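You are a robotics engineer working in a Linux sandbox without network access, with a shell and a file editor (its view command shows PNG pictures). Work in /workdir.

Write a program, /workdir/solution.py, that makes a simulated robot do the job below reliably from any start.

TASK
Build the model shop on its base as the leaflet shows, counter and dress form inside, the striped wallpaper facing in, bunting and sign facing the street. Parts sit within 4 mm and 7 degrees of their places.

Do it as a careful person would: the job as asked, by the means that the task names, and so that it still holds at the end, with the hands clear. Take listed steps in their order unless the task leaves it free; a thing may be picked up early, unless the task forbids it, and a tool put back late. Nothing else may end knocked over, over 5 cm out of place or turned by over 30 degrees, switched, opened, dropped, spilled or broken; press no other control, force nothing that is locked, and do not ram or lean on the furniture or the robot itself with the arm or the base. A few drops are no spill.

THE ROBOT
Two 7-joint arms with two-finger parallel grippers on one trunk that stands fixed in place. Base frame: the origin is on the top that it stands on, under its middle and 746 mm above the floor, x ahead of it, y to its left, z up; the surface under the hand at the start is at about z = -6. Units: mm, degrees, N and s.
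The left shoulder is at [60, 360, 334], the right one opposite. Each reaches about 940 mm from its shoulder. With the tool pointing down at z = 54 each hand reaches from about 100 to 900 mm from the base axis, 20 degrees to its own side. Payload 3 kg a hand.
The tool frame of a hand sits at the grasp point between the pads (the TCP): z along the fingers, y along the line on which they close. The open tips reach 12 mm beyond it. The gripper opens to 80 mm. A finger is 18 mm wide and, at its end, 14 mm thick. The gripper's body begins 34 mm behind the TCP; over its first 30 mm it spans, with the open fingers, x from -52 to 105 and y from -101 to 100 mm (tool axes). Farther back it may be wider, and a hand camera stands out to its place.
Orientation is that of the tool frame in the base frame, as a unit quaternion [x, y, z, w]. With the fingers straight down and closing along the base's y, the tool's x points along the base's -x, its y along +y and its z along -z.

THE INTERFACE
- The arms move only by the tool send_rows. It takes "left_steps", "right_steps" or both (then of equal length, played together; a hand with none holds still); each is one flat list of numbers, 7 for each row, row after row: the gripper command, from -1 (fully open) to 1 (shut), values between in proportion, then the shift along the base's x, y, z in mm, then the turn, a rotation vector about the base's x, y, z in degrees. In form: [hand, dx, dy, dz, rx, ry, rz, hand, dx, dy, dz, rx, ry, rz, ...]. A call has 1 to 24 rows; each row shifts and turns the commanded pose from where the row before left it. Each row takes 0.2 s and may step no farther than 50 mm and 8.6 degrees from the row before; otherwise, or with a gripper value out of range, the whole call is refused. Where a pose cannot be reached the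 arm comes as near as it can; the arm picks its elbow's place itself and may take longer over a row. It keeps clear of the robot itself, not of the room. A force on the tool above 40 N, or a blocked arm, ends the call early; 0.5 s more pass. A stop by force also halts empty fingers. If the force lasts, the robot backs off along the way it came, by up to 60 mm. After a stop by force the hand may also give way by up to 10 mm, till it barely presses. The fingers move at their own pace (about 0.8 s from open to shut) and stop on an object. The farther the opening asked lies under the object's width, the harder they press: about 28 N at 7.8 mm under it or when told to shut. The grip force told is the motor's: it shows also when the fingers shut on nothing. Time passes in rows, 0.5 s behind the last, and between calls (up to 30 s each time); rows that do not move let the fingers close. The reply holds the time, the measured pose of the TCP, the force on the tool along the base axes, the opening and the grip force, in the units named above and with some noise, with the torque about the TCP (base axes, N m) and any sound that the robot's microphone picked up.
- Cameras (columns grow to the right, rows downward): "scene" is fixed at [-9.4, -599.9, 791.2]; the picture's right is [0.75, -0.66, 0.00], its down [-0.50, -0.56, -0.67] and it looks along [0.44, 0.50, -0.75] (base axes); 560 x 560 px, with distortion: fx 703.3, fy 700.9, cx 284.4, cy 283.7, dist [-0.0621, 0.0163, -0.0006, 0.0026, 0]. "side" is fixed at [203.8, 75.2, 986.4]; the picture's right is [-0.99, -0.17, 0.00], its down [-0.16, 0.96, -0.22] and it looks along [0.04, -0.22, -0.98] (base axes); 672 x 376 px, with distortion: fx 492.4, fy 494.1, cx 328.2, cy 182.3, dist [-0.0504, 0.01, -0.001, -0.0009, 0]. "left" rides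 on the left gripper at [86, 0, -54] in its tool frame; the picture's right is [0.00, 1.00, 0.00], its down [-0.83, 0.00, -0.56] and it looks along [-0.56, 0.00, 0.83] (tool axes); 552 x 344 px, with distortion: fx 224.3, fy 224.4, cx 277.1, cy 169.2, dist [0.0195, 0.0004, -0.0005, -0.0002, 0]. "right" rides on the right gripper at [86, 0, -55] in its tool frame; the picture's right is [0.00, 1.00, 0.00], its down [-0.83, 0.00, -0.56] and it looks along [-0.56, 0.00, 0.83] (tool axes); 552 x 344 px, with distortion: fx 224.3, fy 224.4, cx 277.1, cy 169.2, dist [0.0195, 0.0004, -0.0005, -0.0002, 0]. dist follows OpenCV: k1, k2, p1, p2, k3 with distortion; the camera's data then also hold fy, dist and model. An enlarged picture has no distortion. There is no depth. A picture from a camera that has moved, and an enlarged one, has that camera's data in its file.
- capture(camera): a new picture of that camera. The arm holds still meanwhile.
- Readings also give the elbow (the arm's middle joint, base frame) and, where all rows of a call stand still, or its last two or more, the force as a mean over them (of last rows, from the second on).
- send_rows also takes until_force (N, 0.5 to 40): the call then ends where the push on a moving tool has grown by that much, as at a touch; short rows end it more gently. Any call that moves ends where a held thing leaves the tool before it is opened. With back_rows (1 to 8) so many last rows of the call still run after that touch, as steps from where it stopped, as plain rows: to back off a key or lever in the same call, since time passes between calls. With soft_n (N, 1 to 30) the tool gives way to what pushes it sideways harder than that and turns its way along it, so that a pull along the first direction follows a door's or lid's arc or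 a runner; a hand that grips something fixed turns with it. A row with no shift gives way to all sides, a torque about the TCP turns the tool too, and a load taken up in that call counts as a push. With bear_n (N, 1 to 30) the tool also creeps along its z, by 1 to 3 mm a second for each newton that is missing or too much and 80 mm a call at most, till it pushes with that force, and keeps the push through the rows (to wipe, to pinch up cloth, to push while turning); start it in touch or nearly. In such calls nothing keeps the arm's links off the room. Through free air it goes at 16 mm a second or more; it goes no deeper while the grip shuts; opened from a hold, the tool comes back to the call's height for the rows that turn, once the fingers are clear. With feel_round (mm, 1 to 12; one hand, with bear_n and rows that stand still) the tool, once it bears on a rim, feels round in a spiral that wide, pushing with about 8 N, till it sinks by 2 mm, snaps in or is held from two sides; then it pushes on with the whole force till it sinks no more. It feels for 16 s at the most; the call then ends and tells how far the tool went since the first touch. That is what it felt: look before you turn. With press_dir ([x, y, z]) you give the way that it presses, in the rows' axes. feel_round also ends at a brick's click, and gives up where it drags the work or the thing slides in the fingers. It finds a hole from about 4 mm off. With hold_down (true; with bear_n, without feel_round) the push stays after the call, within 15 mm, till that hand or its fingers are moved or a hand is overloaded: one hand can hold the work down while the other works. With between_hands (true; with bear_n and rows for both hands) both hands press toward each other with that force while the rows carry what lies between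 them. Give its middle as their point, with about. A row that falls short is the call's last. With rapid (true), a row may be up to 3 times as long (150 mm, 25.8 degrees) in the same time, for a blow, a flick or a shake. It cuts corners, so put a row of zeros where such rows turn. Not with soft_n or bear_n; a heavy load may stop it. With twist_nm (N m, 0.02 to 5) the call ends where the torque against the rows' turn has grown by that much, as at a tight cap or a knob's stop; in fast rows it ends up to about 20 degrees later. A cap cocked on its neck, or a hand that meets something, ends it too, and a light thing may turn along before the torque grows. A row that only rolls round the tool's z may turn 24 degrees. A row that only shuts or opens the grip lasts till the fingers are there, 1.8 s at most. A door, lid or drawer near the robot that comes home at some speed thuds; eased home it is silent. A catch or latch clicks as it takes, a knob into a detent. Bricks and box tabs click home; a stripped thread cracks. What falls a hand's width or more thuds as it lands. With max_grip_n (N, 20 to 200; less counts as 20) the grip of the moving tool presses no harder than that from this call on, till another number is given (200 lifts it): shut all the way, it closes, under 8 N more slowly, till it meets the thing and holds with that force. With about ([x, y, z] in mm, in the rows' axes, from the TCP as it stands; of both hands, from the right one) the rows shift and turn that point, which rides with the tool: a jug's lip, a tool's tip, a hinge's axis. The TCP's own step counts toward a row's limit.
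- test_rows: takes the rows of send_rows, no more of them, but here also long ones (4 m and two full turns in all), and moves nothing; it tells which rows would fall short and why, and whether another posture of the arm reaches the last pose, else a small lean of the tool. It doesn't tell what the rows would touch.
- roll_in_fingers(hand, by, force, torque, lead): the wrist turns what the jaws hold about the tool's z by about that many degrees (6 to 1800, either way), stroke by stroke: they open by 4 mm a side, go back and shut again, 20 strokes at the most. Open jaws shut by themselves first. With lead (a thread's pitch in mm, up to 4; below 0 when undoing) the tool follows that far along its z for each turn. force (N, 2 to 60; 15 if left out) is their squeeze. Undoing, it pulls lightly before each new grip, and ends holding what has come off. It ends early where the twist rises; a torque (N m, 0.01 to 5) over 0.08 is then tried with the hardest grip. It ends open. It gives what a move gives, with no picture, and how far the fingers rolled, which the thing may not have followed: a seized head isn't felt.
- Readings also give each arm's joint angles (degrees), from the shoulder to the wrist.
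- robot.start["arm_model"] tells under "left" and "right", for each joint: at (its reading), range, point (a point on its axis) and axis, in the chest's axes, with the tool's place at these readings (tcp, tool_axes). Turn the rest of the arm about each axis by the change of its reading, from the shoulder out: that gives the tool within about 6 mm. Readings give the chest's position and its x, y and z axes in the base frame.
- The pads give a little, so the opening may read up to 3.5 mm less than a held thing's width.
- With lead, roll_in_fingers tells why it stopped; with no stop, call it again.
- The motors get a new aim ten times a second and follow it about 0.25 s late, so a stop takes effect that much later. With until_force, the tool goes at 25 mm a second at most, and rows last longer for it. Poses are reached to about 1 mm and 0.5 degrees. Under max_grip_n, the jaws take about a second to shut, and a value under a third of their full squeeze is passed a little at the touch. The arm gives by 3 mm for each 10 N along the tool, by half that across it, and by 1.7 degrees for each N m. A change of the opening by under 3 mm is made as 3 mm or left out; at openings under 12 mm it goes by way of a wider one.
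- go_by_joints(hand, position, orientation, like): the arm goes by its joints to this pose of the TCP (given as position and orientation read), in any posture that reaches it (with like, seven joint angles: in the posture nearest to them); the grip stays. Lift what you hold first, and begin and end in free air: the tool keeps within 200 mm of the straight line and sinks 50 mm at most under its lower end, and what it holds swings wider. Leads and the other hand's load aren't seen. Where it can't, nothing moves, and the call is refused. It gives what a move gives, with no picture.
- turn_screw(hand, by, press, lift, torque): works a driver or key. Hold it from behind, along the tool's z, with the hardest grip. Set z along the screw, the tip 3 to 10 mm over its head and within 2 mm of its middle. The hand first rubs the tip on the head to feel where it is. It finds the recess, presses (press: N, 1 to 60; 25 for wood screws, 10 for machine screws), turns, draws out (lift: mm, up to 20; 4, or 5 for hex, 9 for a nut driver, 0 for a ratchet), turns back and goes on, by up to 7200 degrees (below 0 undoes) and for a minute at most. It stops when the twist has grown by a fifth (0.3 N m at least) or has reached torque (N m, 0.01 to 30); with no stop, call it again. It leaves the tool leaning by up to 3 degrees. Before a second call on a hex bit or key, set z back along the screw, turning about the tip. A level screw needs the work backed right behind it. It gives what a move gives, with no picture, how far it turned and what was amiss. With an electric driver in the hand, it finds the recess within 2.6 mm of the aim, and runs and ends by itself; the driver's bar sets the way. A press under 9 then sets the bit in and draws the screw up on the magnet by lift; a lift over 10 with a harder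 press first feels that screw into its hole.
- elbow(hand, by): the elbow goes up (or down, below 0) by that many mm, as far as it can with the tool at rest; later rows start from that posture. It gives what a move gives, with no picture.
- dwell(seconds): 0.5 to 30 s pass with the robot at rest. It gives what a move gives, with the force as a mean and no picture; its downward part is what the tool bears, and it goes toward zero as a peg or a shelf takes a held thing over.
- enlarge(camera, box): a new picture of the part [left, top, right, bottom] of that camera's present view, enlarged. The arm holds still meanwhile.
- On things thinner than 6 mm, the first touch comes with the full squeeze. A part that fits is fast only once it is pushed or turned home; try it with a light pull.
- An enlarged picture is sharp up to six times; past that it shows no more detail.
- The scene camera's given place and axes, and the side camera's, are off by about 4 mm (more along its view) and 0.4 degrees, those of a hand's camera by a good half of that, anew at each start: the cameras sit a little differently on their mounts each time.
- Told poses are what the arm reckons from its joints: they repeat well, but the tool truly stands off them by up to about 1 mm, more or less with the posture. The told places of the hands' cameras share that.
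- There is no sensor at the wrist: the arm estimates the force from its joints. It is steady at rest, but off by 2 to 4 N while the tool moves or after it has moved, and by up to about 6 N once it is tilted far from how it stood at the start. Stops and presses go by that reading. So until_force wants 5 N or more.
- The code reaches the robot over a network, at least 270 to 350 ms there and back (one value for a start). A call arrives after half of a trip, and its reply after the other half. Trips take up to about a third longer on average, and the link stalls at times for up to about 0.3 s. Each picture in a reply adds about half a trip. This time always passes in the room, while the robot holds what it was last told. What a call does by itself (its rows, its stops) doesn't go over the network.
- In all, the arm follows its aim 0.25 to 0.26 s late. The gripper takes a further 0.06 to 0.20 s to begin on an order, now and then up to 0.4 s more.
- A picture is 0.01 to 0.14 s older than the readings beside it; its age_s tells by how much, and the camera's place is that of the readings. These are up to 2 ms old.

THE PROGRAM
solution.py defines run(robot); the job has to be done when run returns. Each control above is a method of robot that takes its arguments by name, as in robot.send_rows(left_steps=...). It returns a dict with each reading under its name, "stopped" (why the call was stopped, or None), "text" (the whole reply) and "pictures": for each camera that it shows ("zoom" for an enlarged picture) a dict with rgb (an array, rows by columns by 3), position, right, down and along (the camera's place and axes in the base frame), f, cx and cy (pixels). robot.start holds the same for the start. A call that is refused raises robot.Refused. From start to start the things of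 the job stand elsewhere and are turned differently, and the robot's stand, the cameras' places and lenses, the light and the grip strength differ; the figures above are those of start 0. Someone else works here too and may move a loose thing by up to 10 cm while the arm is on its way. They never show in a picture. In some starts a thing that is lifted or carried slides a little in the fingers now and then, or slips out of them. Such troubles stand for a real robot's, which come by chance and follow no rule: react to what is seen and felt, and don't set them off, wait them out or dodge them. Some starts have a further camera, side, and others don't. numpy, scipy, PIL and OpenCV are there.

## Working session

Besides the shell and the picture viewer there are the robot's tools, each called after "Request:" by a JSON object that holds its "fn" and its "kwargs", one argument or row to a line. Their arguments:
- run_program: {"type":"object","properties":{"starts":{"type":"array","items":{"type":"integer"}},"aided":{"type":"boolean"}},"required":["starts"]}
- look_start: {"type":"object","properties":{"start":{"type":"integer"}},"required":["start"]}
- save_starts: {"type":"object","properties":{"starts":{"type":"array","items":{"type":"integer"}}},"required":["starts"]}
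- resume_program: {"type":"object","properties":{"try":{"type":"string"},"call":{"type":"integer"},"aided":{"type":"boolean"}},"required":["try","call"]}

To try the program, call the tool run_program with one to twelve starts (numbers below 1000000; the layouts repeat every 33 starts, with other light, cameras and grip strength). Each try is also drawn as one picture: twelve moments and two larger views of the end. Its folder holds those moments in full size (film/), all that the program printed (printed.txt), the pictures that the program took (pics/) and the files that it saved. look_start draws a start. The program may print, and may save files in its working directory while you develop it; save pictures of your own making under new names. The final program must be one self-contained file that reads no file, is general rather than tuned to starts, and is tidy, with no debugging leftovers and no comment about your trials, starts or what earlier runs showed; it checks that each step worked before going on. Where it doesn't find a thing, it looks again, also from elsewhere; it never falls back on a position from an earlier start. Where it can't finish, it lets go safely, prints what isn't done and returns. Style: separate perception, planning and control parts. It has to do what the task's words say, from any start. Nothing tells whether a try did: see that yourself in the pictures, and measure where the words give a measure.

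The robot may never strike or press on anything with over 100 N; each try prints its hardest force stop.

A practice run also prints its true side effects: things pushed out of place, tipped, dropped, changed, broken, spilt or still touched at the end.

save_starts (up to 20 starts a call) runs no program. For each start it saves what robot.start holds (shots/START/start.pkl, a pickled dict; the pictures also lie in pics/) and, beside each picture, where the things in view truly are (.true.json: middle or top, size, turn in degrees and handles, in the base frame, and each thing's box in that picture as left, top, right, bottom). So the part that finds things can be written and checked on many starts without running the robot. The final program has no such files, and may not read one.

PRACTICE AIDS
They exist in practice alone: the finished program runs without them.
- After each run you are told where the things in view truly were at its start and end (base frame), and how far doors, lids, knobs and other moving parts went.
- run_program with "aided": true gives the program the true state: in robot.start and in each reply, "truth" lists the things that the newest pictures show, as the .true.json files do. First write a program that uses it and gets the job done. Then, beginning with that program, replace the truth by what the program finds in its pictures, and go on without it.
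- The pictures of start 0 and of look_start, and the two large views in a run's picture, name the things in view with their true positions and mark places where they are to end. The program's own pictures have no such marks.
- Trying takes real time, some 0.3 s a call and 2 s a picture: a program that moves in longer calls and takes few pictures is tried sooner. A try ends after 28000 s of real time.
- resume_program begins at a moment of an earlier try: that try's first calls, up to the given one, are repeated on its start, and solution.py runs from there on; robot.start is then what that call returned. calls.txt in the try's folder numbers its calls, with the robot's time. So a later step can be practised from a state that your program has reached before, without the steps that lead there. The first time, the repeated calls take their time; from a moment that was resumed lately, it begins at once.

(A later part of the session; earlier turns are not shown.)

```bash
cd /workdir && cmp solution.py tmp/clean69.py && wc -l solution.py && cat dev/chk.py
```

```text
2784 solution.py
# stdin: one line per start: "N: x y z yaw, ..." in the order of the reply (base, counter, stand, form, long, short, short, gate, window, roof, sign, chimney, pot, pot, lamp)
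exec(open('/workdir/dev/env.py').read())
ORDER=['counter','stand','dress form','long wall','left wall','right wall','gate','window','roof','sign','chimney','left pot','middle pot','lamp']
for line in sys.stdin:
    if ':' not in line: continue
    n,r=line.split(':');R=[[float(x) for x in i.split()]+[0] for i in r.split(',')];best=None
    for s in np.arange(.92,1.08,.004):
        V=World();V.set_scale(s);B=V.base.pose=pose(*R[0][:3],rz=R[0][3])@pose(z=7*s);out=[]
        for p in V.parts:
            p.pose=V.seated_pose(p);c=p.at(z=p.shape.top/2)[:3,3]
            t=min((t for o,t in zip(ORDER,R[1:]) if NAMES[o]==NAMES[p.name]),key=lambda t:norm(t[:3]-c))
            out.append((norm(t[:3]-c),min(abs(wrap(t[3]-R[0][3]-a)) for a in p.turns)*(not p.shape.round),p.name))
        e=sum(o[0]**2 for o in out)
        if best is None or e<best[0]: best=e,s,out
    _,s,out=best;w=max(out);a=max(out,key=lambda o:o[1]);print(n,f'scale {s:.3f} worst {w[0]:.1f} mm ({w[2]}), {a[1]:.0f} deg ({a[2]})')
```

Request:
{"fn": "run_program", "kwargs": {
  "starts": [227,228,229,230,231,232]
}}

```text
start 227: the program ran to its end; ended at 1119 s after 637 calls; force stops 0; side effects: none; picture: runs/069_start227/film.png
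truly, at the start (base frame, mm): shop base middle [315.0, -215.0, 5.0], turned -93.0 degrees; shop counter middle [375.0, -363.0, 15.0], turned 35.0 degrees; dress form stand middle [157.0, 108.0, 21.0], turned -174.0 degrees; dress form middle [247.0, -376.0, 15.0], turned 146.0 degrees; long shop wall middle [456.0, -18.0, 46.0], turned -94.0 degrees; short shop wall middle [315.0, 40.0, 46.0], turned -94.0 degrees; short shop wall middle [357.0, -59.0, 46.0], turned -94.0 degrees; gate panel middle [363.0, 32.0, 46.0], turned -94.0 degrees; window panel middle [408.0, -14.0, 46.0], turned -94.0 degrees; shop roof middle [445.0, -236.0, 7.0], turned -91.0 degrees; shop sign middle [267.0, 33.0, 21.0], turned -94.0 degrees; chimney middle [495.0, -123.0, 15.0], turned -143.0 degrees; rose pot middle [469.0, -358.0, 14.0], turned 1.0 degrees; rose pot middle [501.0, -77.0, 14.0], turned 82.0 degrees; street lamp middle [261.0, -52.0, 49.0], turned -94.0 degrees; shop leaflet middle [633.0, -247.0, 121.0], turned -86.0 degrees
truly, at the end (base frame, mm): shop base middle [315.0, -215.0, 5.0], turned -93.0 degrees; shop counter middle [345.0, -185.0, 20.0], turned 87.0 degrees; dress form stand middle [335.0, -246.0, 26.0], turned 72.0 degrees; dress form middle [335.0, -246.0, 52.0], turned 135.0 degrees; long shop wall middle [366.0, -218.0, 46.0], turned -93.0 degrees; short shop wall middle [343.0, -139.0, 46.0], turned 176.0 degrees; short shop wall middle [334.0, -294.0, 46.0], turned -3.0 degrees; gate panel middle [315.0, -164.0, 46.0], turned -94.0 degrees; window panel middle [310.0, -245.0, 46.0], turned -93.0 degrees; shop roof middle [341.0, -216.0, 92.0], turned -93.0 degrees; shop sign middle [324.0, -202.0, 110.0], turned -93.0 degrees; chimney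 middle [348.0, -275.0, 109.0], turned 87.0 degrees; rose pot middle [278.0, -194.0, 19.0], turned 35.0 degrees; rose pot middle [281.0, -130.0, 19.0], turned 55.0 degrees; street lamp middle [270.0, -296.0, 49.0], turned -93.0 degrees; spacer strip middle [162.0, -699.0, 9.0], turned -4.0 degrees

start 228: the program ran to its end; ended at 1060 s after 618 calls; force stops 0; side effects: none; picture: runs/069_start228/film.png
truly, at the start (base frame, mm): shop base middle [329.0, -118.0, 2.0], turned -75.0 degrees; shop counter middle [210.0, -9.0, 10.0], turned 69.0 degrees; dress form stand middle [191.0, 120.0, 17.0], turned -31.0 degrees; dress form middle [141.0, -105.0, 11.0], turned -159.0 degrees; long shop wall middle [516.0, 159.0, 40.0], turned -69.0 degrees; short shop wall middle [372.0, 153.0, 40.0], turned -69.0 degrees; short shop wall middle [447.0, 84.0, 40.0], turned -69.0 degrees; gate panel middle [416.0, 165.0, 40.0], turned -69.0 degrees; window panel middle [473.0, 143.0, 40.0], turned -69.0 degrees; shop roof middle [500.0, -268.0, 4.0], turned -90.0 degrees; shop sign middle [332.0, 127.0, 17.0], turned -69.0 degrees; chimney middle [455.0, -37.0, 11.0], turned 156.0 degrees; rose pot middle [361.0, -270.0, 10.0], turned -27.0 degrees; rose pot middle [415.0, -337.0, 10.0], turned 129.0 degrees; street lamp middle [361.0, 51.0, 43.0], turned -69.0 degrees; shop leaflet middle [697.0, -118.0, 124.0], turned -84.0 degrees
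truly, at the end (base frame, mm): shop base middle [330.0, -95.0, 2.0], turned 12.0 degrees; shop counter middle [295.0, -75.0, 16.0], turned -168.0 degrees; dress form stand middle [354.0, -69.0, 22.0], turned -33.0 degrees; dress form middle [354.0, -69.0, 46.0], turned -76.0 degrees; long shop wall middle [320.0, -48.0, 40.0], turned 12.0 degrees; short shop wall middle [252.0, -88.0, 40.0], turned -78.0 degrees; short shop wall middle [398.0, -57.0, 40.0], turned 102.0 degrees; gate panel middle [283.0, -108.0, 40.0], turned 12.0 degrees; window panel middle [359.0, -93.0, 40.0], turned 12.0 degrees; shop roof middle [326.0, -72.0, 84.0], turned 12.0 degrees; shop sign middle [318.0, -90.0, 101.0], turned 12.0 degrees; chimney middle [378.0, -50.0, 100.0], turned -168.0 degrees; rose pot middle [260.0, -147.0, 15.0], turned -143.0 degrees; rose pot middle [320.0, -135.0, 15.0], turned -49.0 degrees; street lamp middle [416.0, -116.0, 43.0], turned -123.0 degrees; spacer strip middle [264.0, -731.0, 6.0], turned 3.0 degrees

start 229: the program ran to its end; ended at 1103 s after 644 calls; force stops 0; side effects: none; picture: runs/069_start229/film.png
truly, at the start (base frame, mm): shop base middle [283.0, -195.0, 6.0], turned -103.0 degrees; shop counter middle [126.0, -58.0, 15.0], turned 55.0 degrees; dress form stand middle [426.0, -313.0, 21.0], turned 117.0 degrees; dress form middle [166.0, -253.0, 15.0], turned -80.0 degrees; long shop wall middle [372.0, 47.0, 45.0], turned -107.0 degrees; short shop wall middle [252.0, 133.0, 45.0], turned -107.0 degrees; short shop wall middle [269.0, 30.0, 45.0], turned -107.0 degrees; gate panel middle [295.0, 114.0, 45.0], turned -107.0 degrees; window panel middle [328.0, 61.0, 45.0], turned -107.0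 degrees; shop roof middle [459.0, -217.0, 8.0], turned -3.0 degrees; shop sign middle [204.0, 137.0, 21.0], turned -107.0 degrees; chimney middle [184.0, -328.0, 15.0], turned 14.0 degrees; rose pot middle [423.0, -364.0, 14.0], turned -90.0 degrees; rose pot middle [352.0, -342.0, 14.0], turned -8.0 degrees; street lamp middle [180.0, 57.0, 48.0], turned -107.0 degrees; shop leaflet middle [658.0, -241.0, 130.0], turned -94.0 degrees
truly, at the end (base frame, mm): shop base middle [331.0, -170.0, 6.0], turned -162.0 degrees; shop counter middle [369.0, -187.0, 20.0], turned 18.0 degrees; dress form stand middle [310.0, -199.0, 26.0], turned 77.0 degrees; dress form middle [309.0, -199.0, 51.0], turned -64.0 degrees; long shop wall middle [346.0, -217.0, 45.0], turned -162.0 degrees; short shop wall middle [411.0, -169.0, 45.0], turned 108.0 degrees; short shop wall middle [266.0, -215.0, 45.0], turned -72.0 degrees; gate panel middle [378.0, -152.0, 45.0], turned -162.0 degrees; window panel middle [303.0, -176.0, 45.0], turned -162.0 degrees; shop roof middle [338.0, -192.0, 90.0], turned -162.0 degrees; shop sign middle [345.0, -172.0, 107.0], turned -162.0 degrees; chimney middle [287.0, -219.0, 107.0], turned 18.0 degrees; rose pot middle [397.0, -110.0, 19.0], turned -59.0 degrees; rose pot middle [338.0, -129.0, 19.0], turned 109.0 degrees; street lamp middle [242.0, -158.0, 48.0], turned 153.0 degrees; book back board middle [291.0, -738.0, 21.0], turned -94.0 degrees

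start 230: the program ran to its end; ended at 1097 s after 651 calls; force stops 0; side effects: none; picture: runs/069_start230/film.png
truly, at the start (base frame, mm): shop base middle [285.0, -138.0, 4.0], turned 91.0 degrees; shop counter middle [158.0, -100.0, 12.0], turned 178.0 degrees; dress form stand middle [157.0, -218.0, 18.0], turned 129.0 degrees; dress form middle [267.0, -293.0, 13.0], turned -20.0 degrees; long shop wall middle [329.0, 156.0, 40.0], turned -55.0 degrees; short shop wall middle [199.0, 118.0, 40.0], turned -55.0 degrees; short shop wall middle [283.0, 72.0, 40.0], turned -55.0 degrees; gate panel middle [237.0, 139.0, 40.0], turned -55.0 degrees; window panel middle [294.0, 131.0, 40.0], turned -55.0 degrees; shop roof middle [468.0, -225.0, 6.0], turned 108.0 degrees; shop sign middle [169.0, 86.0, 18.0], turned -55.0 degrees; chimney middle [368.0, -252.0, 13.0], turned 20.0 degrees; rose pot middle [207.0, -276.0, 12.0], turned -175.0 degrees; rose pot middle [196.0, -339.0, 12.0], turned 38.0 degrees; street lamp middle [213.0, 23.0, 43.0], turned -55.0 degrees; book page middle [391.0, -498.0, 11.0], turned -85.0 degrees
truly, at the end (base frame, mm): shop base middle [287.0, -135.0, 4.0], turned 92.0 degrees; shop counter middle [263.0, -164.0, 17.0], turned -88.0 degrees; dress form stand middle [267.0, -109.0, 23.0], turned 150.0 degrees; dress form middle [266.0, -109.0, 46.0], turned 52.0 degrees; long shop wall middle [242.0, -136.0, 40.0], turned 92.0 degrees; short shop wall middle [268.0, -205.0, 40.0], turned 2.0 degrees; short shop wall middle [263.0, -66.0, 40.0], turned -178.0 degrees; gate panel middle [291.0, -180.0, 40.0], turned 92.0 degrees; window panel middle [289.0, -108.0, 40.0], turned 92.0 degrees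; shop roof middle [266.0, -134.0, 81.0], turned 92.0 degrees; shop sign middle [281.0, -146.0, 97.0], turned 92.0 degrees; chimney middle [255.0, -82.0, 96.0], turned 92.0 degrees; rose pot middle [321.0, -151.0, 16.0], turned -136.0 degrees; rose pot middle [323.0, -208.0, 16.0], turned 28.0 degrees; street lamp middle [320.0, -59.0, 43.0], turned -43.0 degrees; spacer strip middle [216.0, -747.0, 9.0], turned 5.0 degrees

start 231: the program ran to its end; ended at 3207 s after 1654 calls; force stops 0; side effects: none; picture: runs/069_start231/film.png
truly, at the start (base frame, mm): shop base middle [209.0, -181.0, 2.0], turned 176.0 degrees; shop counter middle [185.0, 16.0, 11.0], turned -26.0 degrees; dress form stand middle [351.0, -349.0, 17.0], turned -163.0 degrees; dress form middle [481.0, -227.0, 12.0], turned 15.0 degrees; long shop wall middle [480.0, 95.0, 42.0], turned -78.0 degrees; short shop wall middle [329.0, 113.0, 42.0], turned -78.0 degrees; short shop wall middle [395.0, 28.0, 42.0], turned -78.0 degrees; gate panel middle [377.0, 117.0, 42.0], turned -78.0 degrees; window panel middle [432.0, 85.0, 42.0], turned -78.0 degrees; shop roof middle [458.0, -117.0, 4.0], turned 14.0 degrees; shop sign middle [283.0, 93.0, 17.0], turned -78.0 degrees; chimney middle [400.0, -410.0, 12.0], turned 180.0 degrees; rose pot middle [320.0, -71.0, 10.0], turned -118.0 degrees; rose pot middle [369.0, -298.0, 10.0], turned -177.0 degrees; street lamp middle [301.0, 9.0, 45.0], turned -78.0 degrees; book page middle [389.0, -531.0, 7.0], turned -93.0 degrees
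truly, at the end (base frame, mm): shop base middle [209.0, -181.0, 2.0], turned 176.0 degrees; shop counter middle [239.0, -211.0, 16.0], turned -4.0 degrees; dress form stand middle [177.0, -201.0, 23.0], turned 173.0 degrees; dress form middle [177.0, -201.0, 49.0], turned -13.0 degrees; long shop wall middle [455.0, 58.0, 48.0], turned -101.0 degrees; short shop wall middle [329.0, 113.0, 42.0], turned -78.0 degrees; short shop wall middle [395.0, 28.0, 42.0], turned -78.0 degrees; gate panel middle [377.0, 117.0, 42.0], turned -78.0 degrees; window panel middle [426.0, 84.0, 42.0], turned -79.0 degrees; shop roof middle [430.0, -166.0, 4.0], turned 74.0 degrees; shop sign middle [283.0, 93.0, 17.0], turned -78.0 degrees; chimney middle [400.0, -410.0, 12.0], turned 180.0 degrees; rose pot middle [320.0, -71.0, 10.0], turned -118.0 degrees; rose pot middle [369.0, -298.0, 10.0], turned -177.0 degrees; street lamp middle [301.0, 9.0, 45.0], turned -78.0 degrees; spacer strip middle [182.0, -711.0, 6.0], turned -3.0 degrees
Not done, since the long wall is not where it was. Not seated: long wall, left wall, right wall, window, gate, roof, chimney, sign, lamp, left pot, middle pot.

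start 232: the program ran to its end; ended at 1069 s after 662 calls; force stops 0; side effects: none; picture: runs/069_start232/film.png
truly, at the start (base frame, mm): shop base middle [267.0, -363.0, 3.0], turned -80.0 degrees; shop counter middle [275.0, -586.0, 11.0], turned -174.0 degrees; dress form stand middle [530.0, -143.0, 17.0], turned 101.0 degrees; dress form middle [58.0, -593.0, 12.0], turned 22.0 degrees; long shop wall middle [325.0, -159.0, 39.0], turned -109.0 degrees; short shop wall middle [218.0, -78.0, 39.0], turned -109.0 degrees; short shop wall middle [231.0, -172.0, 39.0], turned -109.0 degrees; gate panel middle [256.0, -96.0, 39.0], turned -109.0 degrees; window panel middle [285.0, -146.0, 39.0], turned -109.0 degrees; shop roof middle [444.0, -457.0, 5.0], turned -106.0 degrees; shop sign middle [175.0, -74.0, 17.0], turned -109.0 degrees; chimney middle [62.0, -540.0, 12.0], turned 158.0 degrees; rose pot middle [242.0, -524.0, 11.0], turned -89.0 degrees; rose pot middle [185.0, -532.0, 11.0], turned -172.0 degrees; street lamp middle [151.0, -145.0, 42.0], turned -109.0 degrees; book page middle [160.0, -752.0, 10.0], turned -93.0 degrees
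truly, at the end (base frame, mm): shop base middle [366.0, -336.0, 3.0], turned -154.0 degrees; shop counter middle [402.0, -346.0, 16.0], turned -154.0 degrees; dress form stand middle [350.0, -365.0, 22.0], turned 108.0 degrees; long shop wall middle [385.0, -376.0, 39.0], turned -154.0 degrees; short shop wall middle [437.0, -325.0, 39.0], turned 116.0 degrees; short shop wall middle [313.0, -385.0, 39.0], turned -64.0 degrees; gate panel middle [405.0, -314.0, 39.0], turned -154.0 degrees; window panel middle [341.0, -345.0, 39.0], turned -154.0 degrees; shop roof middle [374.0, -355.0, 79.0], turned -154.0 degrees; shop sign middle [378.0, -336.0, 95.0], turned -154.0 degrees; chimney middle [332.0, -386.0, 95.0], turned -64.0 degrees; rose pot middle [416.0, -273.0, 16.0], turned 72.0 degrees; rose pot middle [366.0, -298.0, 16.0], turned -42.0 degrees; street lamp middle [284.0, -337.0, 42.0], turned -19.0 degrees; book cover middle [245.0, -757.0, 11.0], turned -93.0 degrees; board rest middle [245.0, -757.0, 2.0], turned -93.0 degrees
```

View /workdir/runs/069_start231/film.png

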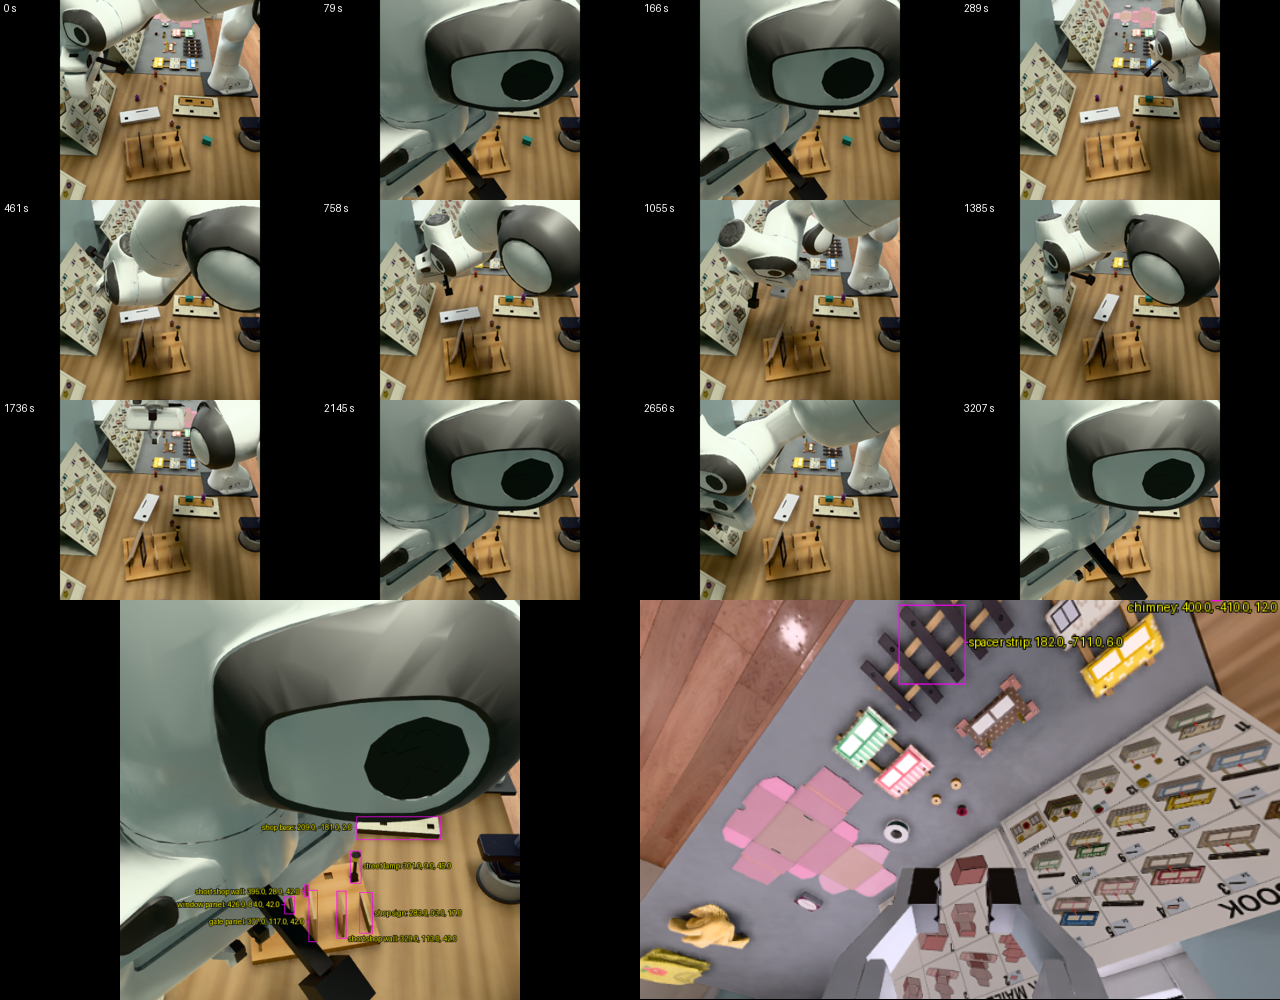

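```bash
cd /workdir && cat runs/069_start231/printed.txt | head -80; echo ----; cat runs/069_start232/printed.txt | head; ls runs/069_start231 runs/069_start231/pics | head -20; cat dev/raw.py; wc -l dev/src/*
```

```text
Not done, since the long wall is not where it was. Not seated: long wall, left wall, right wall, window, gate, roof, chimney, sign, lamp, left pot, middle pot.
----
runs/069_start231:
calls.txt
film
film.png
pics
printed.txt
solution.py

runs/069_start231/pics:
000_left.json
000_left.png
000_right.json
000_right.png
000_scene.json
000_scene.png
000_side.json
000_side.png
006_zoom.json
006_zoom.png
007_zoom.json
# raw.py RUN t0 t1 [list|n n n]: pictures of an unlogged run
exec(open('/workdir/dev/env.py').read())
import json
run=glob.glob('/workdir/runs/'+sys.argv[1]+'*')[0];t0,t1=map(float,sys.argv[2:4]);ims=[];prev=None
F=iter(sorted(glob.glob(run+'/pics/*_zoom.json'),key=lambda f:int(f.split('/')[-1].split('_')[0])))
for l in open(run+'/calls.txt'):
    n,t,_,k=l.split()[:4]
    if k=='enlarge': f=next(F)[:-5]
    if k=='enlarge' and t0<=float(t)<=t1:
        d=json.load(open(f+'.json'))
        if len(sys.argv)==4:
            if prev is None or norm(np.subtract(d['position'],prev))>3:
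                d['rgb']=np.zeros((344,552,3));p=Picture(d,np.zeros(6));print(f"\n{n} t{float(t):.0f}",np.round(d['position']).astype(int),'->',p.on_level(p.size/2,0)[:2].round().astype(int),end=' ')
            else: print('+',end='')
            prev=d['position']
        elif n in sys.argv[4:]:
            im=cv2.imread(f+'.png')[::-1,::-1,::-1].copy();cv2.putText(im,f'{n} t{t}',(4,14),0,.5,(255,0,255),1,cv2.LINE_AA);ims.append(im)
if ims: sv(tile(ims,3 if len(ims)>4 or len(ims)==3 else 2))
   140 dev/src/00_head.py
   182 dev/src/10_kit.py
   178 dev/src/20_world.py
    59 dev/src/30_picture.py
   245 dev/src/32_edges.py
   278 dev/src/34_find.py
    95 dev/src/36_table.py
    98 dev/src/40_kin.py
   156 dev/src/45_space.py
   453 dev/src/50_plan.py
   155 dev/src/60_rig.py
    81 dev/src/65_motion.py
   280 dev/src/70_eyes.py
   234 dev/src/75_hands.py
   186 dev/src/80_job.py
  2820 total
```

```bash
cd /workdir && cat dev/src/70_eyes.py dev/src/75_hands.py
```

```text
# =============================================================================
# Control: looking
# =============================================================================

WIDE = (5, 3, 2, 1.2, 0.7, 0.5)
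NARROW = WIDE[2:]
KIT_AREA = np.array([(20, -660), (620, 320)])
WHOLE_TABLE = np.array([(0, -680), (620, 400)])
# (hand, x, y, heading) of the looks straight down that together cover the table.
STATIONS = [("left", 300, 70, 0), ("left", 330, -170, 0), ("right", 380, -330, 0), ("right", 270, -590, -20)]
# (heading, lean, distance) of views.
CALIBRATION_VIEWS = [(-135, -30, 170), (-90, 0, 290), (-20, -30, 300), (20, 5, 190), (90, -30, 170), (135, 0, 220)]
WIDE_VIEWS = [(-100, -12, 330), (0, -25, 330), (100, -12, 330)]
CLOSE_VIEWS = [(-115, 0, 240), (0, 0, 240), (115, 0, 240)]
SURE = 0.85


def least_merit(thing):
    """The merit from which a sighting is believed; a panel's plain outline is more easily mistaken."""
    return 0.82 if thing.shape.flat else 0.72


class Eyes:
    """Takes pictures with the hands' cameras and keeps the world up to date."""

    def __init__(self, rig, world, planner, mover):
        self.rig, self.world, self.planner, self.mover = rig, world, planner, mover
        self.calibrated, self.vain_searches = set(), 0
        self.station_shifts = itertools.cycle([(0, 0, 0), (60, 40, -70), (-40, -40, 60)])

    def aim(self, hand, points, *wishes, hiders=Boxes.spanning()):
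        """Point a hand's camera at the points; tells whether it could."""
        rig = self.rig
        posture = self.planner.view(hand, np.atleast_2d(points), wishes, hiders + rig.body(OTHER[hand]),
                                    rig.joints(OTHER[hand]), rig.joints(hand))
        if posture is None:
            return False
        try:
            self.mover.go(hand, posture)
        except OutOfReach:
            return False
        return True

    def overview(self, zoom=2.85):
        """Pictures of the whole table, each time from other places."""
        pictures, shift = [], next(self.station_shifts)
        for hand, *station in STATIONS:
            x, y, heading = np.add(station, shift)
            if not self.world.held(hand):
                self.mover.park(OTHER[hand])
                if self.aim(hand, (x, y, 0), (heading, -CAMERA_TILT, 430)):
                    pictures.append(self.rig.look(hand, least=zoom))
        return pictures

    def look_round(self, points, views, least=1.0, hiders=Boxes.spanning()):
        """Pictures of the points from several sides, from others after a search in vain; by the nearer free hand."""
        pictures = {}
        for hand in sorted(OTHER, reverse=bool(points[:, 1].mean() < -120)):
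            if len(pictures) < len(views) and not self.world.held(hand):
                self.mover.park(OTHER[hand])
                for view in views:
                    wish = np.add(view, (wrap(45 * self.vain_searches, 115), 0, 0))
                    if view not in pictures and self.aim(hand, points, wish, hiders=hiders):
                        pictures[view] = self.rig.look(hand, points, least)
        return list(pictures.values())

    def survey(self):
        """Find the kit, calibrate the cameras on its base, and map what else is on the table."""
        world, pictures = self.world, self.overview()
        if len(self.calibrated) < 2:
            self.calibrated.clear()
            self.find_base(pictures)
        for hand in sorted(set(OTHER) - self.calibrated, reverse=True):
            self.calibrate(hand)
        finder, world.suspects = Finder(world, pictures), Boxes.spanning()
        for thing in sorted(world.things.values(), key=lambda thing: -norm(thing.shape.half)):
            if thing.pose is None:
                sightings = finder.upright(thing, KIT_AREA)
                best, second, *_ = [*map(first, sightings), 0, 0]
                note("sighted", thing.name, best, second, truth_miss(replace(thing, pose=sightings[0][1]), pictures[0]) if sightings else "")  #DBG
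                if best > max(least_merit(thing), second + 0.2):
                    world.move(thing, sightings[0][1])
                else:
                    self.accept(thing, self.examine(thing, sightings))
        map_table(world, pictures)
        HOOK("survey", self, pictures)  #DBG

    def find_base(self, pictures):
        """Find the base and its rough size, in single pictures since the cameras do not yet agree."""
        world, found = self.world, []
        for scale, picture in itertools.product((0.95, 1.0, 1.05), pictures[1:3]):
            world.set_scale(scale)
            found += [(merit, T, scale) for merit, T in Finder(world, [picture]).upright(world.base, KIT_AREA)]
        if not found:
            raise Trouble("the base is not to be seen")
        _, world.base.pose, scale = max(found, key=first)
        world.set_scale(scale)
        for _, T in Finder(world, pictures).upright(world.rack, KIT_AREA)[:1]:
            note("suspected", truth_miss(replace(world.rack, pose=T), pictures[0]))  #DBG
            world.suspect(world.rack, T)

    def calibrate(self, hand):
        """Find how a camera sits on its hand, and with that the base's pose and size and the table's height."""
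        world, base = self.world, self.world.base
        self.mover.park(OTHER[hand])
        pictures = [self.rig.look(hand, base.corners()) for view in CALIBRATION_VIEWS
                    if self.aim(hand, base.corners(), view)]
        HOOK("cal", self, pictures)  #DBG
        sigmas = [1, 1, 0.5, 0.1, 0.1, 0.5, 0.003] if self.calibrated else [4, 4, 6, 0.1, 0.1, 2, 0.03]
        fits = [fit_mount(base, pictures, sigmas, rise) for rise in ([0] if self.calibrated else range(-12, 13, 4))]
        note("  shares", [round(float(f[0].share), 2) for f in fits], [round(float(f[1].pose[2, 3]), 1) for f in fits])  #DBG
        fit, twin, mount = max(fits, key=lambda found: found[0].share)
        if fit.share < 0.85:
            raise Trouble(f"the {hand} camera does not show the base clearly")
        base.pose, self.rig.mount[hand][:] = twin.pose, mount
        note("calibrated", hand, len(pictures), twin.scale, self.rig.mount[hand], truth_miss(twin, pictures[0]))  #DBG
        world.set_scale(twin.scale)
        world.table = base.at(z=-BASE_HEIGHT)[2, 3]
        self.calibrated.add(hand)

    def search(self, thing):
        """Find a thing anew: round where it was, or else all over the table."""
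        world, found = self.world, []
        if thing.pose is not None:
            area = thing.middle[:2] + np.array([[-140], [140]])
            points = np.array([(x, y, world.table + 20) for x, y in itertools.product(*area.T)])
            sightings = Finder(world, self.look_round(points, WIDE_VIEWS, least=3.8)).anyhow(thing, area, 270000)
            found = self.examine(thing, [(0, thing.pose)] * thing.placed + sightings)
        if max(map(first, found), default=0) < least_merit(thing):
            found += self.examine(thing, Finder(world, self.overview(3.8)).anyhow(thing, WHOLE_TABLE, 810000))
        self.accept(thing, found)

    def examine(self, thing, sightings):
        """New sightings, from close looks at the places of the best ones, up to the first that is sure."""
        visited, found = [], []
        for _, T in sightings[:3]:
            self.world.suspect(thing, T)
        for _, T in sightings:
            twin = replace(thing, pose=T)
            if len(visited) == 4 or max(map(first, found), default=0) >= SURE:
                break
            if all(norm(twin.middle - place) > 15 for place in visited):
                visited.append(twin.middle)
                found += self.close_look(thing, twin)
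        self.world.suspects = Boxes.spanning()
        return found

    def close_look(self, thing, guess):
        """The sightings near a guess."""
        world = self.world
        hiders = blocks(part for part in world.parts if part is not thing and part.carrier and not thing.shape.holes)
        finder = Finder(world, self.look_round(guess.corners(15), CLOSE_VIEWS, hiders=hiders))
        area = guess.middle[:2] + np.array([[-15], [15]])
        found = [(merit + self.credit(thing, T), T) for merit, T in finder.anyhow(thing, area, 60000, [guess.pose])]
        for merit, T in best_first(found)[:1]: note("examined", thing.name, merit, replace(thing, pose=T).tilt, truth_miss(replace(thing, pose=T), finder.pictures[0]))  #DBG
        return found

    def credit(self, thing, T):
        """What speaks for a pose apart from the edges: the part was seated there, or a panel stands right in a slot."""
        if thing.placed and norm((T - thing.pose)[:3, 3]) < 3:
            return 0.25
        slotted = thing.shape.flat and any(self.world.socket_at(thing, T @ pose(rz=turn)) for turn in (0, 180))
        return 0.15 * slotted

    def accept(self, thing, sightings):
        """Take the best sighting for true; after searches in vain also a less clear one."""
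        merit, T = max(sightings, key=first, default=(0, None))
        if merit < least_merit(thing) - 0.06 * min(self.vain_searches, 3):
            self.vain_searches += 1
            raise Lost(thing)
        if isinstance(thing, Part):
            self.world.lodge(thing, settled(thing.shape, self.facing(thing, T) if thing.printed else T))
        else:
            self.world.move(thing, T)
        self.vain_searches = 0

    def facing(self, part, T):
        """The pose of a panel, turned round if its print is seen to be on the other side."""
        twin, blockers = replace(part, pose=T), self.world.blockers(part)
        views = [(yaw_of(T @ pose(rz=side)), 15 - 30 * abs(T[2, 1]), 220) for side in (90, -90)]
        pictures = self.look_round(twin.corners(3), views, hiders=blockers)
        faces = [face for picture in pictures if (face := print_contrast(twin, picture, blockers))]
        for face in faces: note("  face", part.name, *face)  #DBG
        if not faces:
            self.vain_searches += 1
            raise Lost(part)
        vote = sum(side * np.clip(np.log(contrast / PRINT_CONTRAST), -1, 2) for side, contrast in faces)
        return T @ pose(rz=180) if vote * part.printed < 0 else T

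    def locate(self, thing, pictures, reaches):
        """Correct the place and turn of a resting thing by the pictures; by the last alone where they disagree."""
        blockers = self.world.blockers(thing)
        for chosen in (pictures, pictures[-1:])[:len(pictures)]:
            twin = copy.copy(thing)
            fit = fit_standing(twin, chosen, blockers, reaches)
            shot(twin, pictures[-1], blockers, fit)  #DBG
            if fit.worst_share >= 0.4:
                if chosen is not pictures: note("ALONE", thing.name, fit.worst_share)  #DBG
                return self.world.move(thing, slid(thing.pose, *fit.values[[0, 1, 5]]))
        raise Lost(thing)

    def sight(self, hand, thing, reaches, earlier=()):
        """Correct the pose of a thing in a hand's view, by way of the board that it stands in."""
        board = self.world.board_under(thing)
        picture = self.rig.look(hand, board.corners(6))
        self.locate(board, [*earlier, picture], reaches)
        return picture

    def confirm(self, part, pictures):
        """Check that a part is where it is believed to be, as far as the pictures show it."""
        shares = []
        for picture in pictures:
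            twin = copy.copy(part)
            fit = fit_pose(twin, [picture], (0.5, 0.5, 0.8, 2, 2, 1), self.world.blockers(part), WIDE[1:], part.pose)
            if sum(map(len, fit.met)) > 25:
                shot(twin, picture, self.world.blockers(part), fit)  #DBG
                shares.append(fit.worst_share * (norm(twin.middle - part.middle) < 4))
        note("confirm", part.name, max(shares, default=-1.0))  #DBG
        if max(shares, default=1) < 0.42:
            raise Lost(part)

    def review(self, parts):
        """Look at the shop from all sides, and check that these parts are seated."""
        world = self.world
        pictures = self.look_round(np.r_[world.base.corners(), world.base.corners() + 110 * UP], CLOSE_VIEWS)
        for picture in pictures:
            self.align(picture, world.base)
        for part in parts:
            self.confirm(part, pictures)

    def align(self, picture, board, *more):
        """Take the arm's own error out of a picture, by the board in it and in more pictures from the same place."""
        twin = copy.copy(board)
        fit = fit_standing(twin, [picture, *more], self.world.blockers(board), WIDE)
        note("  aligned", fit.values, fit.share)  #DBG
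        if fit.share > 0.55:
            picture.told = board.pose @ inverse(twin.pose) @ picture.told

    def refit_hold(self, part, tool, pictures, sigmas, reaches, **guesses):
        """Correct how a part sits in the fingers, if the pictures show it well enough. Tells whether they did."""
        part.pose, blockers = tool @ part.hold.pose, self.world.blockers(part)
        fit = fit_held(part, tool, pictures, sigmas, blockers, reaches, **guesses)
        for picture in pictures: shot(part, picture, blockers, fit)  #DBG
        if len(pictures) > 1: note("inspected", fit.share, (part.pose - tool @ part.hold.pose)[:3, 3], turn_between(tool @ part.hold.pose, part.pose))  #DBG
        if sure := fit.share > 0.42:
            part.hold.pose = inverse(tool) @ part.pose
        part.pose = tool @ part.hold.pose
        return sure

    def check_hold(self, part, picture, reaches):
        """See in its own hand's picture how a part sits. A panel shows its edge alone, and nothing along its face."""
        side_on = not part.shape.flat and not blindness(picture.tool, part.pose, self.world.clutter([part]))
        sigmas = (1.2, 0.4, 0.7, 0.3, 3, 0.5) if side_on else (1.2, 0.4, 0, 0.3, 0.5, 0.5)
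        if part.shape.flat:
            sigmas = (0, 0.4, 0, 0.3, 0, 0.5)
        sags = range(0, 13, 3) if side_on else [0]
        return self.refit_hold(part, picture.tool, [picture], sigmas, reaches, sags=sags)

    def inspect(self, part, board=None, swings=(0, -10, 10, -25, 25)):
        """Have the other hand's camera see from two sides how a held part hangs, and stands to a board."""
        rig, hand = self.rig, part.hold.hand
        self.mover.check_load(hand)
        watcher, pictures = OTHER[hand], [rig.look(hand, part.corners(12))]
        back, across = rig.joints(watcher), yaw_of(rig.pose(hand) @ pose(rz=90))
        for side in (-45, 45):
            wishes = [(across + side, 30, 260), (across + side + 180, 30, 260)]
            if part.tilt > 30:
                wishes += [(side / 2, 15, 260), (2 * side, 15, 260)]
            if self.aim(watcher, part.vertices(), *wishes, hiders=self.world.blockers(part)):
                pictures.append(rig.look(watcher, part.corners(max(swings)), most=6))
                if board:
                    self.align(pictures[-1], board, rig.look(watcher, board.corners(6)))
        if len(pictures) < 3: note("NOVIEW", len(pictures))  #DBG
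        self.mover.check_load(hand)
        if len(pictures) > 1:
            self.refit_hold(part, pictures[0].tool, pictures, (3, 0.4, 3, 0.3, 6, 0.5), WIDE,
                            sags=(0, -6, 6, 12, 18), swings=swings)
        self.mover.go(watcher, back)


# =============================================================================
# Control: handling the parts
# =============================================================================

TOUCH = 6.0
PUSH = 12.0
SEATED = 2.5
# (x, y, height over a hole's rim) along a way down that circles, since the arm finds its aim to half a millimetre only.
SPIRAL = np.array([(1.5 * np.cos(0.9 * k), 1.5 * np.sin(0.9 * k), 1 - 0.17 * k) for k in range(21)]
                  + [(0, 0, -3), (0, 0, -4)])
# How far beside a hole a part is aimed, try after try.
AIMS = np.array([(0, 0), (0, 0), (0, 0), (1, 0), (-0.7, 0.7), (-0.7, -0.7)])


def require_grip(part, grip):
    """Check that a part is still held as it was planned for."""
    slip = part.hold.pose @ grip
    if norm(slip[:3, 3]) > 6 or norm(turn_between(np.eye(4), slip)) > 6:
        raise Trouble(f"the {part.name} has slid in the fingers")


class Insertion:
    """Brings a held part from above its goal down into it."""

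    def __init__(self, hands, part, plan):
        self.rig, self.mover, self.eyes = hands.rig, hands.mover, hands.eyes
        self.part, self.plan, self.hand, self.goal = part, plan, plan.place.hand, plan.goal
        self.board = self.goal.support and hands.world.board_under(self.goal.support)
        clutter, _ = hands.planner.surroundings(part)
        self.blind = not part.shape.flat and blindness(self.tool_at(0), self.goal.pose(), clutter)

    def tool_at(self, height, beside=(0, 0)):
        """The tool's pose that puts the part this high over its goal."""
        return self.goal.pose() @ pose(*beside, height, rz=self.plan.turn) @ inverse(self.part.hold.pose)

    def height(self):
        self.mover.check_load(self.hand)
        return (self.part.pose - self.goal.pose())[2, 3]

    def look(self, reaches, from_side):
        """See how the part sits in the fingers, and where its goal is."""
        self.mover.check_load(self.hand)
        picture = self.rig.look(self.hand, self.part.corners(12))
        sure = self.eyes.check_hold(self.part, picture, reaches)
        if self.board:
            self.eyes.sight(self.hand, self.board, reaches, [picture])
        if from_side or not (sure or self.part.shape.flat):
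            self.eyes.inspect(self.part, self.board)
        require_grip(self.part, self.plan.grip)

    def line_up(self):
        """Bring the part straight over its goal; gives the tool's pose there."""
        self.look(WIDE, from_side=not self.board)
        self.rig.require_reach(self.hand, self.tool_at(0))
        self.rig.move(self.hand, self.tool_at(self.height(), (0, self.goal.sidestep)))
        return self.tool_at(self.height())

    def lower(self):
        """Bring the part down, and try it on its hole until it is home."""
        rig, hand, goal = self.rig, self.hand, self.goal
        for gap, step in ((25, 5), (5, 2.5)):
            if rig.move(hand, self.tool_at(goal.entry + gap, (0, goal.sidestep)), step, 8):
                note("blocked at", self.height())  #DBG
                raise Blocked(self.part)
        for count, beside in enumerate(AIMS if self.board else AIMS[:1]):
            if count:
                puzzling = abs(self.height() - goal.entry) > SEATED
                rig.move(hand, shifted(rig.aim[hand], (goal.entry + 3) * UP), 2.5)
                self.look(WIDE, from_side=puzzling or count % 2 == 0)
            else:
                self.look(NARROW, from_side=self.board and self.blind)
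            self.push(beside, circling=count > 0 and self.part.shape is not FORM)
            note("pushed", count, TOUCH, self.height(), (inverse(goal.pose(0)) @ self.part.pose)[:2, 3], "lever", round(leverage(rig.joints(hand))))  #DBG
            if abs(self.height()) < SEATED * (1 if self.board else 2):
                return
        raise Blocked(self.part)

    def push(self, beside, circling):
        """Come down until the part touches, and go on for as long as it sinks; firmly once it has entered."""
        rig, hand, entry = self.rig, self.hand, self.goal.entry
        rig.move(hand, self.tool_at(entry + 3, beside), 2, 8)
        if not (circling and rig.follow(hand, [self.tool_at(entry + at[2], beside + at[:2]) for at in SPIRAL], 14)):
            rig.move(hand, self.tool_at(-4, beside), 1, TOUCH)
        before = np.inf
        while 1 < (height := self.height()) < before - 0.8:
            note("  goon", height)  #DBG
            rig.move(hand, shifted(rig.aim[hand], -(height + 5) * UP), 1, PUSH if height < entry - SEATED else TOUCH)
            before = height


class Hands:
    """Takes parts up, puts them down and slides things over the table."""

    def __init__(self, rig, world, planner, mover, eyes):
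        self.rig, self.world, self.planner, self.mover, self.eyes = rig, world, planner, mover, eyes
        self.way_out, self.access = {}, None

    def arrive(self, access):
        """Take a hand to the beginning of its straight way."""
        self.access = access
        self.mover.park(OTHER[access.hand], access.rest, [access.above])
        self.mover.go(access.hand, access.above)
        self.way_out[access.hand] = self.rig.aim[access.hand]

    def withdraw(self):
        """Take a hand that is at the work back, the way it came."""
        while self.way_out:
            hand, above = self.way_out.popitem()
            start = self.rig.aim[hand]
            way = (above - start)[:3, 3]
            self.rig.move(hand, shifted(start, unit(way) * min(norm(way), 15)), step=4)
            self.rig.move(hand, shifted(start, way), step=20)
            self.mover.check_load(hand)

    def let_go(self, hand, width):
        self.rig.set_opening(hand, width + RELEASE_SPARE)
        if part := self.world.held(hand):
            part.hold = None

    def approach(self, part, plan):
        """Bring the fingers down to a part, looking at it on the way; at last gently, as they may meet the table."""
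        rig, hand = self.rig, plan.pick.hand
        rig.set_opening(hand, plan.width + plan.spare)
        self.arrive(plan.pick)
        rig.require_reach(hand, part.pose @ plan.grip)
        pictures = [self.eyes.sight(hand, part, WIDE)]
        for height, touch in ((40, None), (3, 8)):
            if rig.move(hand, shifted(part.pose @ plan.grip, unit(plan.pick.lift) * height), 20, touch):
                raise Lost(part)
            if part.carrier:
                pictures.append(rig.look(hand, part.corners(6)))
            pictures.append(self.eyes.sight(hand, part, WIDE[1:], pictures[-1:]))
        rig.move(hand, part.pose @ plan.grip, 1.2, 8)

    def touch_down(self, hand):
        self.rig.move(hand, shifted(self.rig.aim[hand], -10 * UP), 1, TOUCH)

    def shut(self, part, plan):
        """Close the fingers on a part; gives how it is then held."""
        hand = plan.pick.hand
        width = self.rig.set_opening(hand, 0)
        note("shut", width, plan.width, self.rig.force(hand))  #DBG
        if not max(0 if part.shape.round else 0.6 * plan.width - 2, EMPTY_WIDTH) < width < plan.width + 2:
            self.let_go(hand, max(width, plan.width))
            raise Lost(part)
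        return Hold(hand, inverse(self.rig.pose(hand)) @ part.pose, plan.width, part.pose)

    def pick(self, part, plan):
        """Take a part up."""
        self.approach(part, plan)
        if part.lies_flat:
            self.touch_down(plan.pick.hand)
        part.hold, part.carrier = self.shut(part, plan), None
        note("lift")  #DBG
        self.withdraw()

    def hand_over(self, part, plan):
        """Let the other hand take a held part."""
        rig, giver, taker, before = self.rig, part.hold.hand, plan.pick.hand, copy.copy(part.hold)
        rig.set_opening(taker, plan.width + PICK_SPARE)
        self.mover.park(taker)
        self.mover.rise(giver, 240)
        self.mover.go(giver, plan.pick.rest)
        swing = 90 if part.shape.flat else 30
        self.eyes.inspect(part, swings=sorted(range(-swing, swing + 1, 15), key=abs))
        require_grip(part, inverse(before.pose))
        self.arrive(plan.pick)
        rig.require_reach(taker, part.pose @ plan.grip)
        for back in (70, 30, 0):
            if rig.move(taker, part.pose @ plan.grip @ pose(z=-back), 5, 8):
                raise Trouble(f"the {taker} hand meets the {part.name} too early")
            self.mover.check_load(giver)
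            self.eyes.refit_hold(part, rig.pose(giver), [rig.look(taker, part.corners(12))], (1, 1, 1, 1, 3, 1), WIDE)
        rig.move(taker, part.pose @ plan.grip, 2, 8)
        part.hold = replace(self.shut(part, plan), taken=np.eye(4))
        self.let_go(giver, before.width)
        self.way_out = {giver: rig.aim[giver] @ pose(z=-STANDOFF)}
        self.withdraw()

    def put(self, part, plan):
        """Lower a held part onto its goal, and let it go once it is home."""
        hand, goal, insertion = plan.place.hand, plan.goal, Insertion(self, part, plan)
        self.arrive(plan.place)
        self.way_out[hand] = insertion.line_up()
        insertion.lower()
        if isinstance(insertion.board, Part):
            self.centre(hand, insertion.board)
        self.let_go(hand, plan.width)
        self.world.move(part, goal.pose(0 if part.shape.round else plan.turn))
        part.carrier = goal.support and goal.support.name
        self.withdraw()
        self.eyes.sight(hand, part, WIDE)
        self.eyes.confirm(part, [self.rig.look(hand, part.corners(8))])

    def lay_down(self, part, access):
        """Lower a held part until it touches the table, and let it go."""
        hand, width = access.hand, part.hold.width
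        self.arrive(access)
        self.rig.require_reach(hand, access.target)
        if not self.rig.move(hand, shifted(access.target, 10 * UP), 5, 8):
            self.rig.move(hand, shifted(access.target, -4 * UP), 1.5, TOUCH)
        self.mover.check_load(hand)
        self.let_go(hand, width)
        self.withdraw()

    def centre(self, hand, roof):
        """Draw the roof back over its seat by the part in hand, since the walls sway in their slots."""
        self.eyes.sight(hand, roof, WIDE)
        seat = self.world.seated_pose(roof)
        home = slid(roof.pose, *(seat - roof.pose)[:2, 3], turn_between(roof.pose, seat)[2])
        note("centre", (home - roof.pose)[:2, 3], turn_between(roof.pose, home)[2])  #DBG
        self.rig.move(hand, home @ inverse(roof.pose) @ self.rig.aim[hand], 1, TOUCH)
        self.world.move(roof, home)

    def slide(self, slide, plan):
        """Draw a thing along its way, by a handle or else with the finger tips pressed on its top."""
        rig, hand, thing, handle = self.rig, plan.pick.hand, slide.thing, slide.handle
        self.approach(handle or thing, plan)
        if handle:
            self.shut(handle, plan)
        else:
            self.touch_down(hand)
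        start = rig.aim[hand]
        lift = (self.way_out[hand] - start)[2, 3] * UP
        for T in slide.way[1:]:
            if rig.move(hand, T @ inverse(slide.way[0]) @ start, 5, touch=handle and 20, bear=None if handle else 7):
                break
        self.world.move(thing, shifted(rig.aim[hand], (start - rig.aim[hand])[2, 3] * UP) @ inverse(start) @ thing.pose)
        self.let_go(hand, plan.width)
        self.way_out[hand] = shifted(rig.aim[hand], lift)
        self.withdraw()
```

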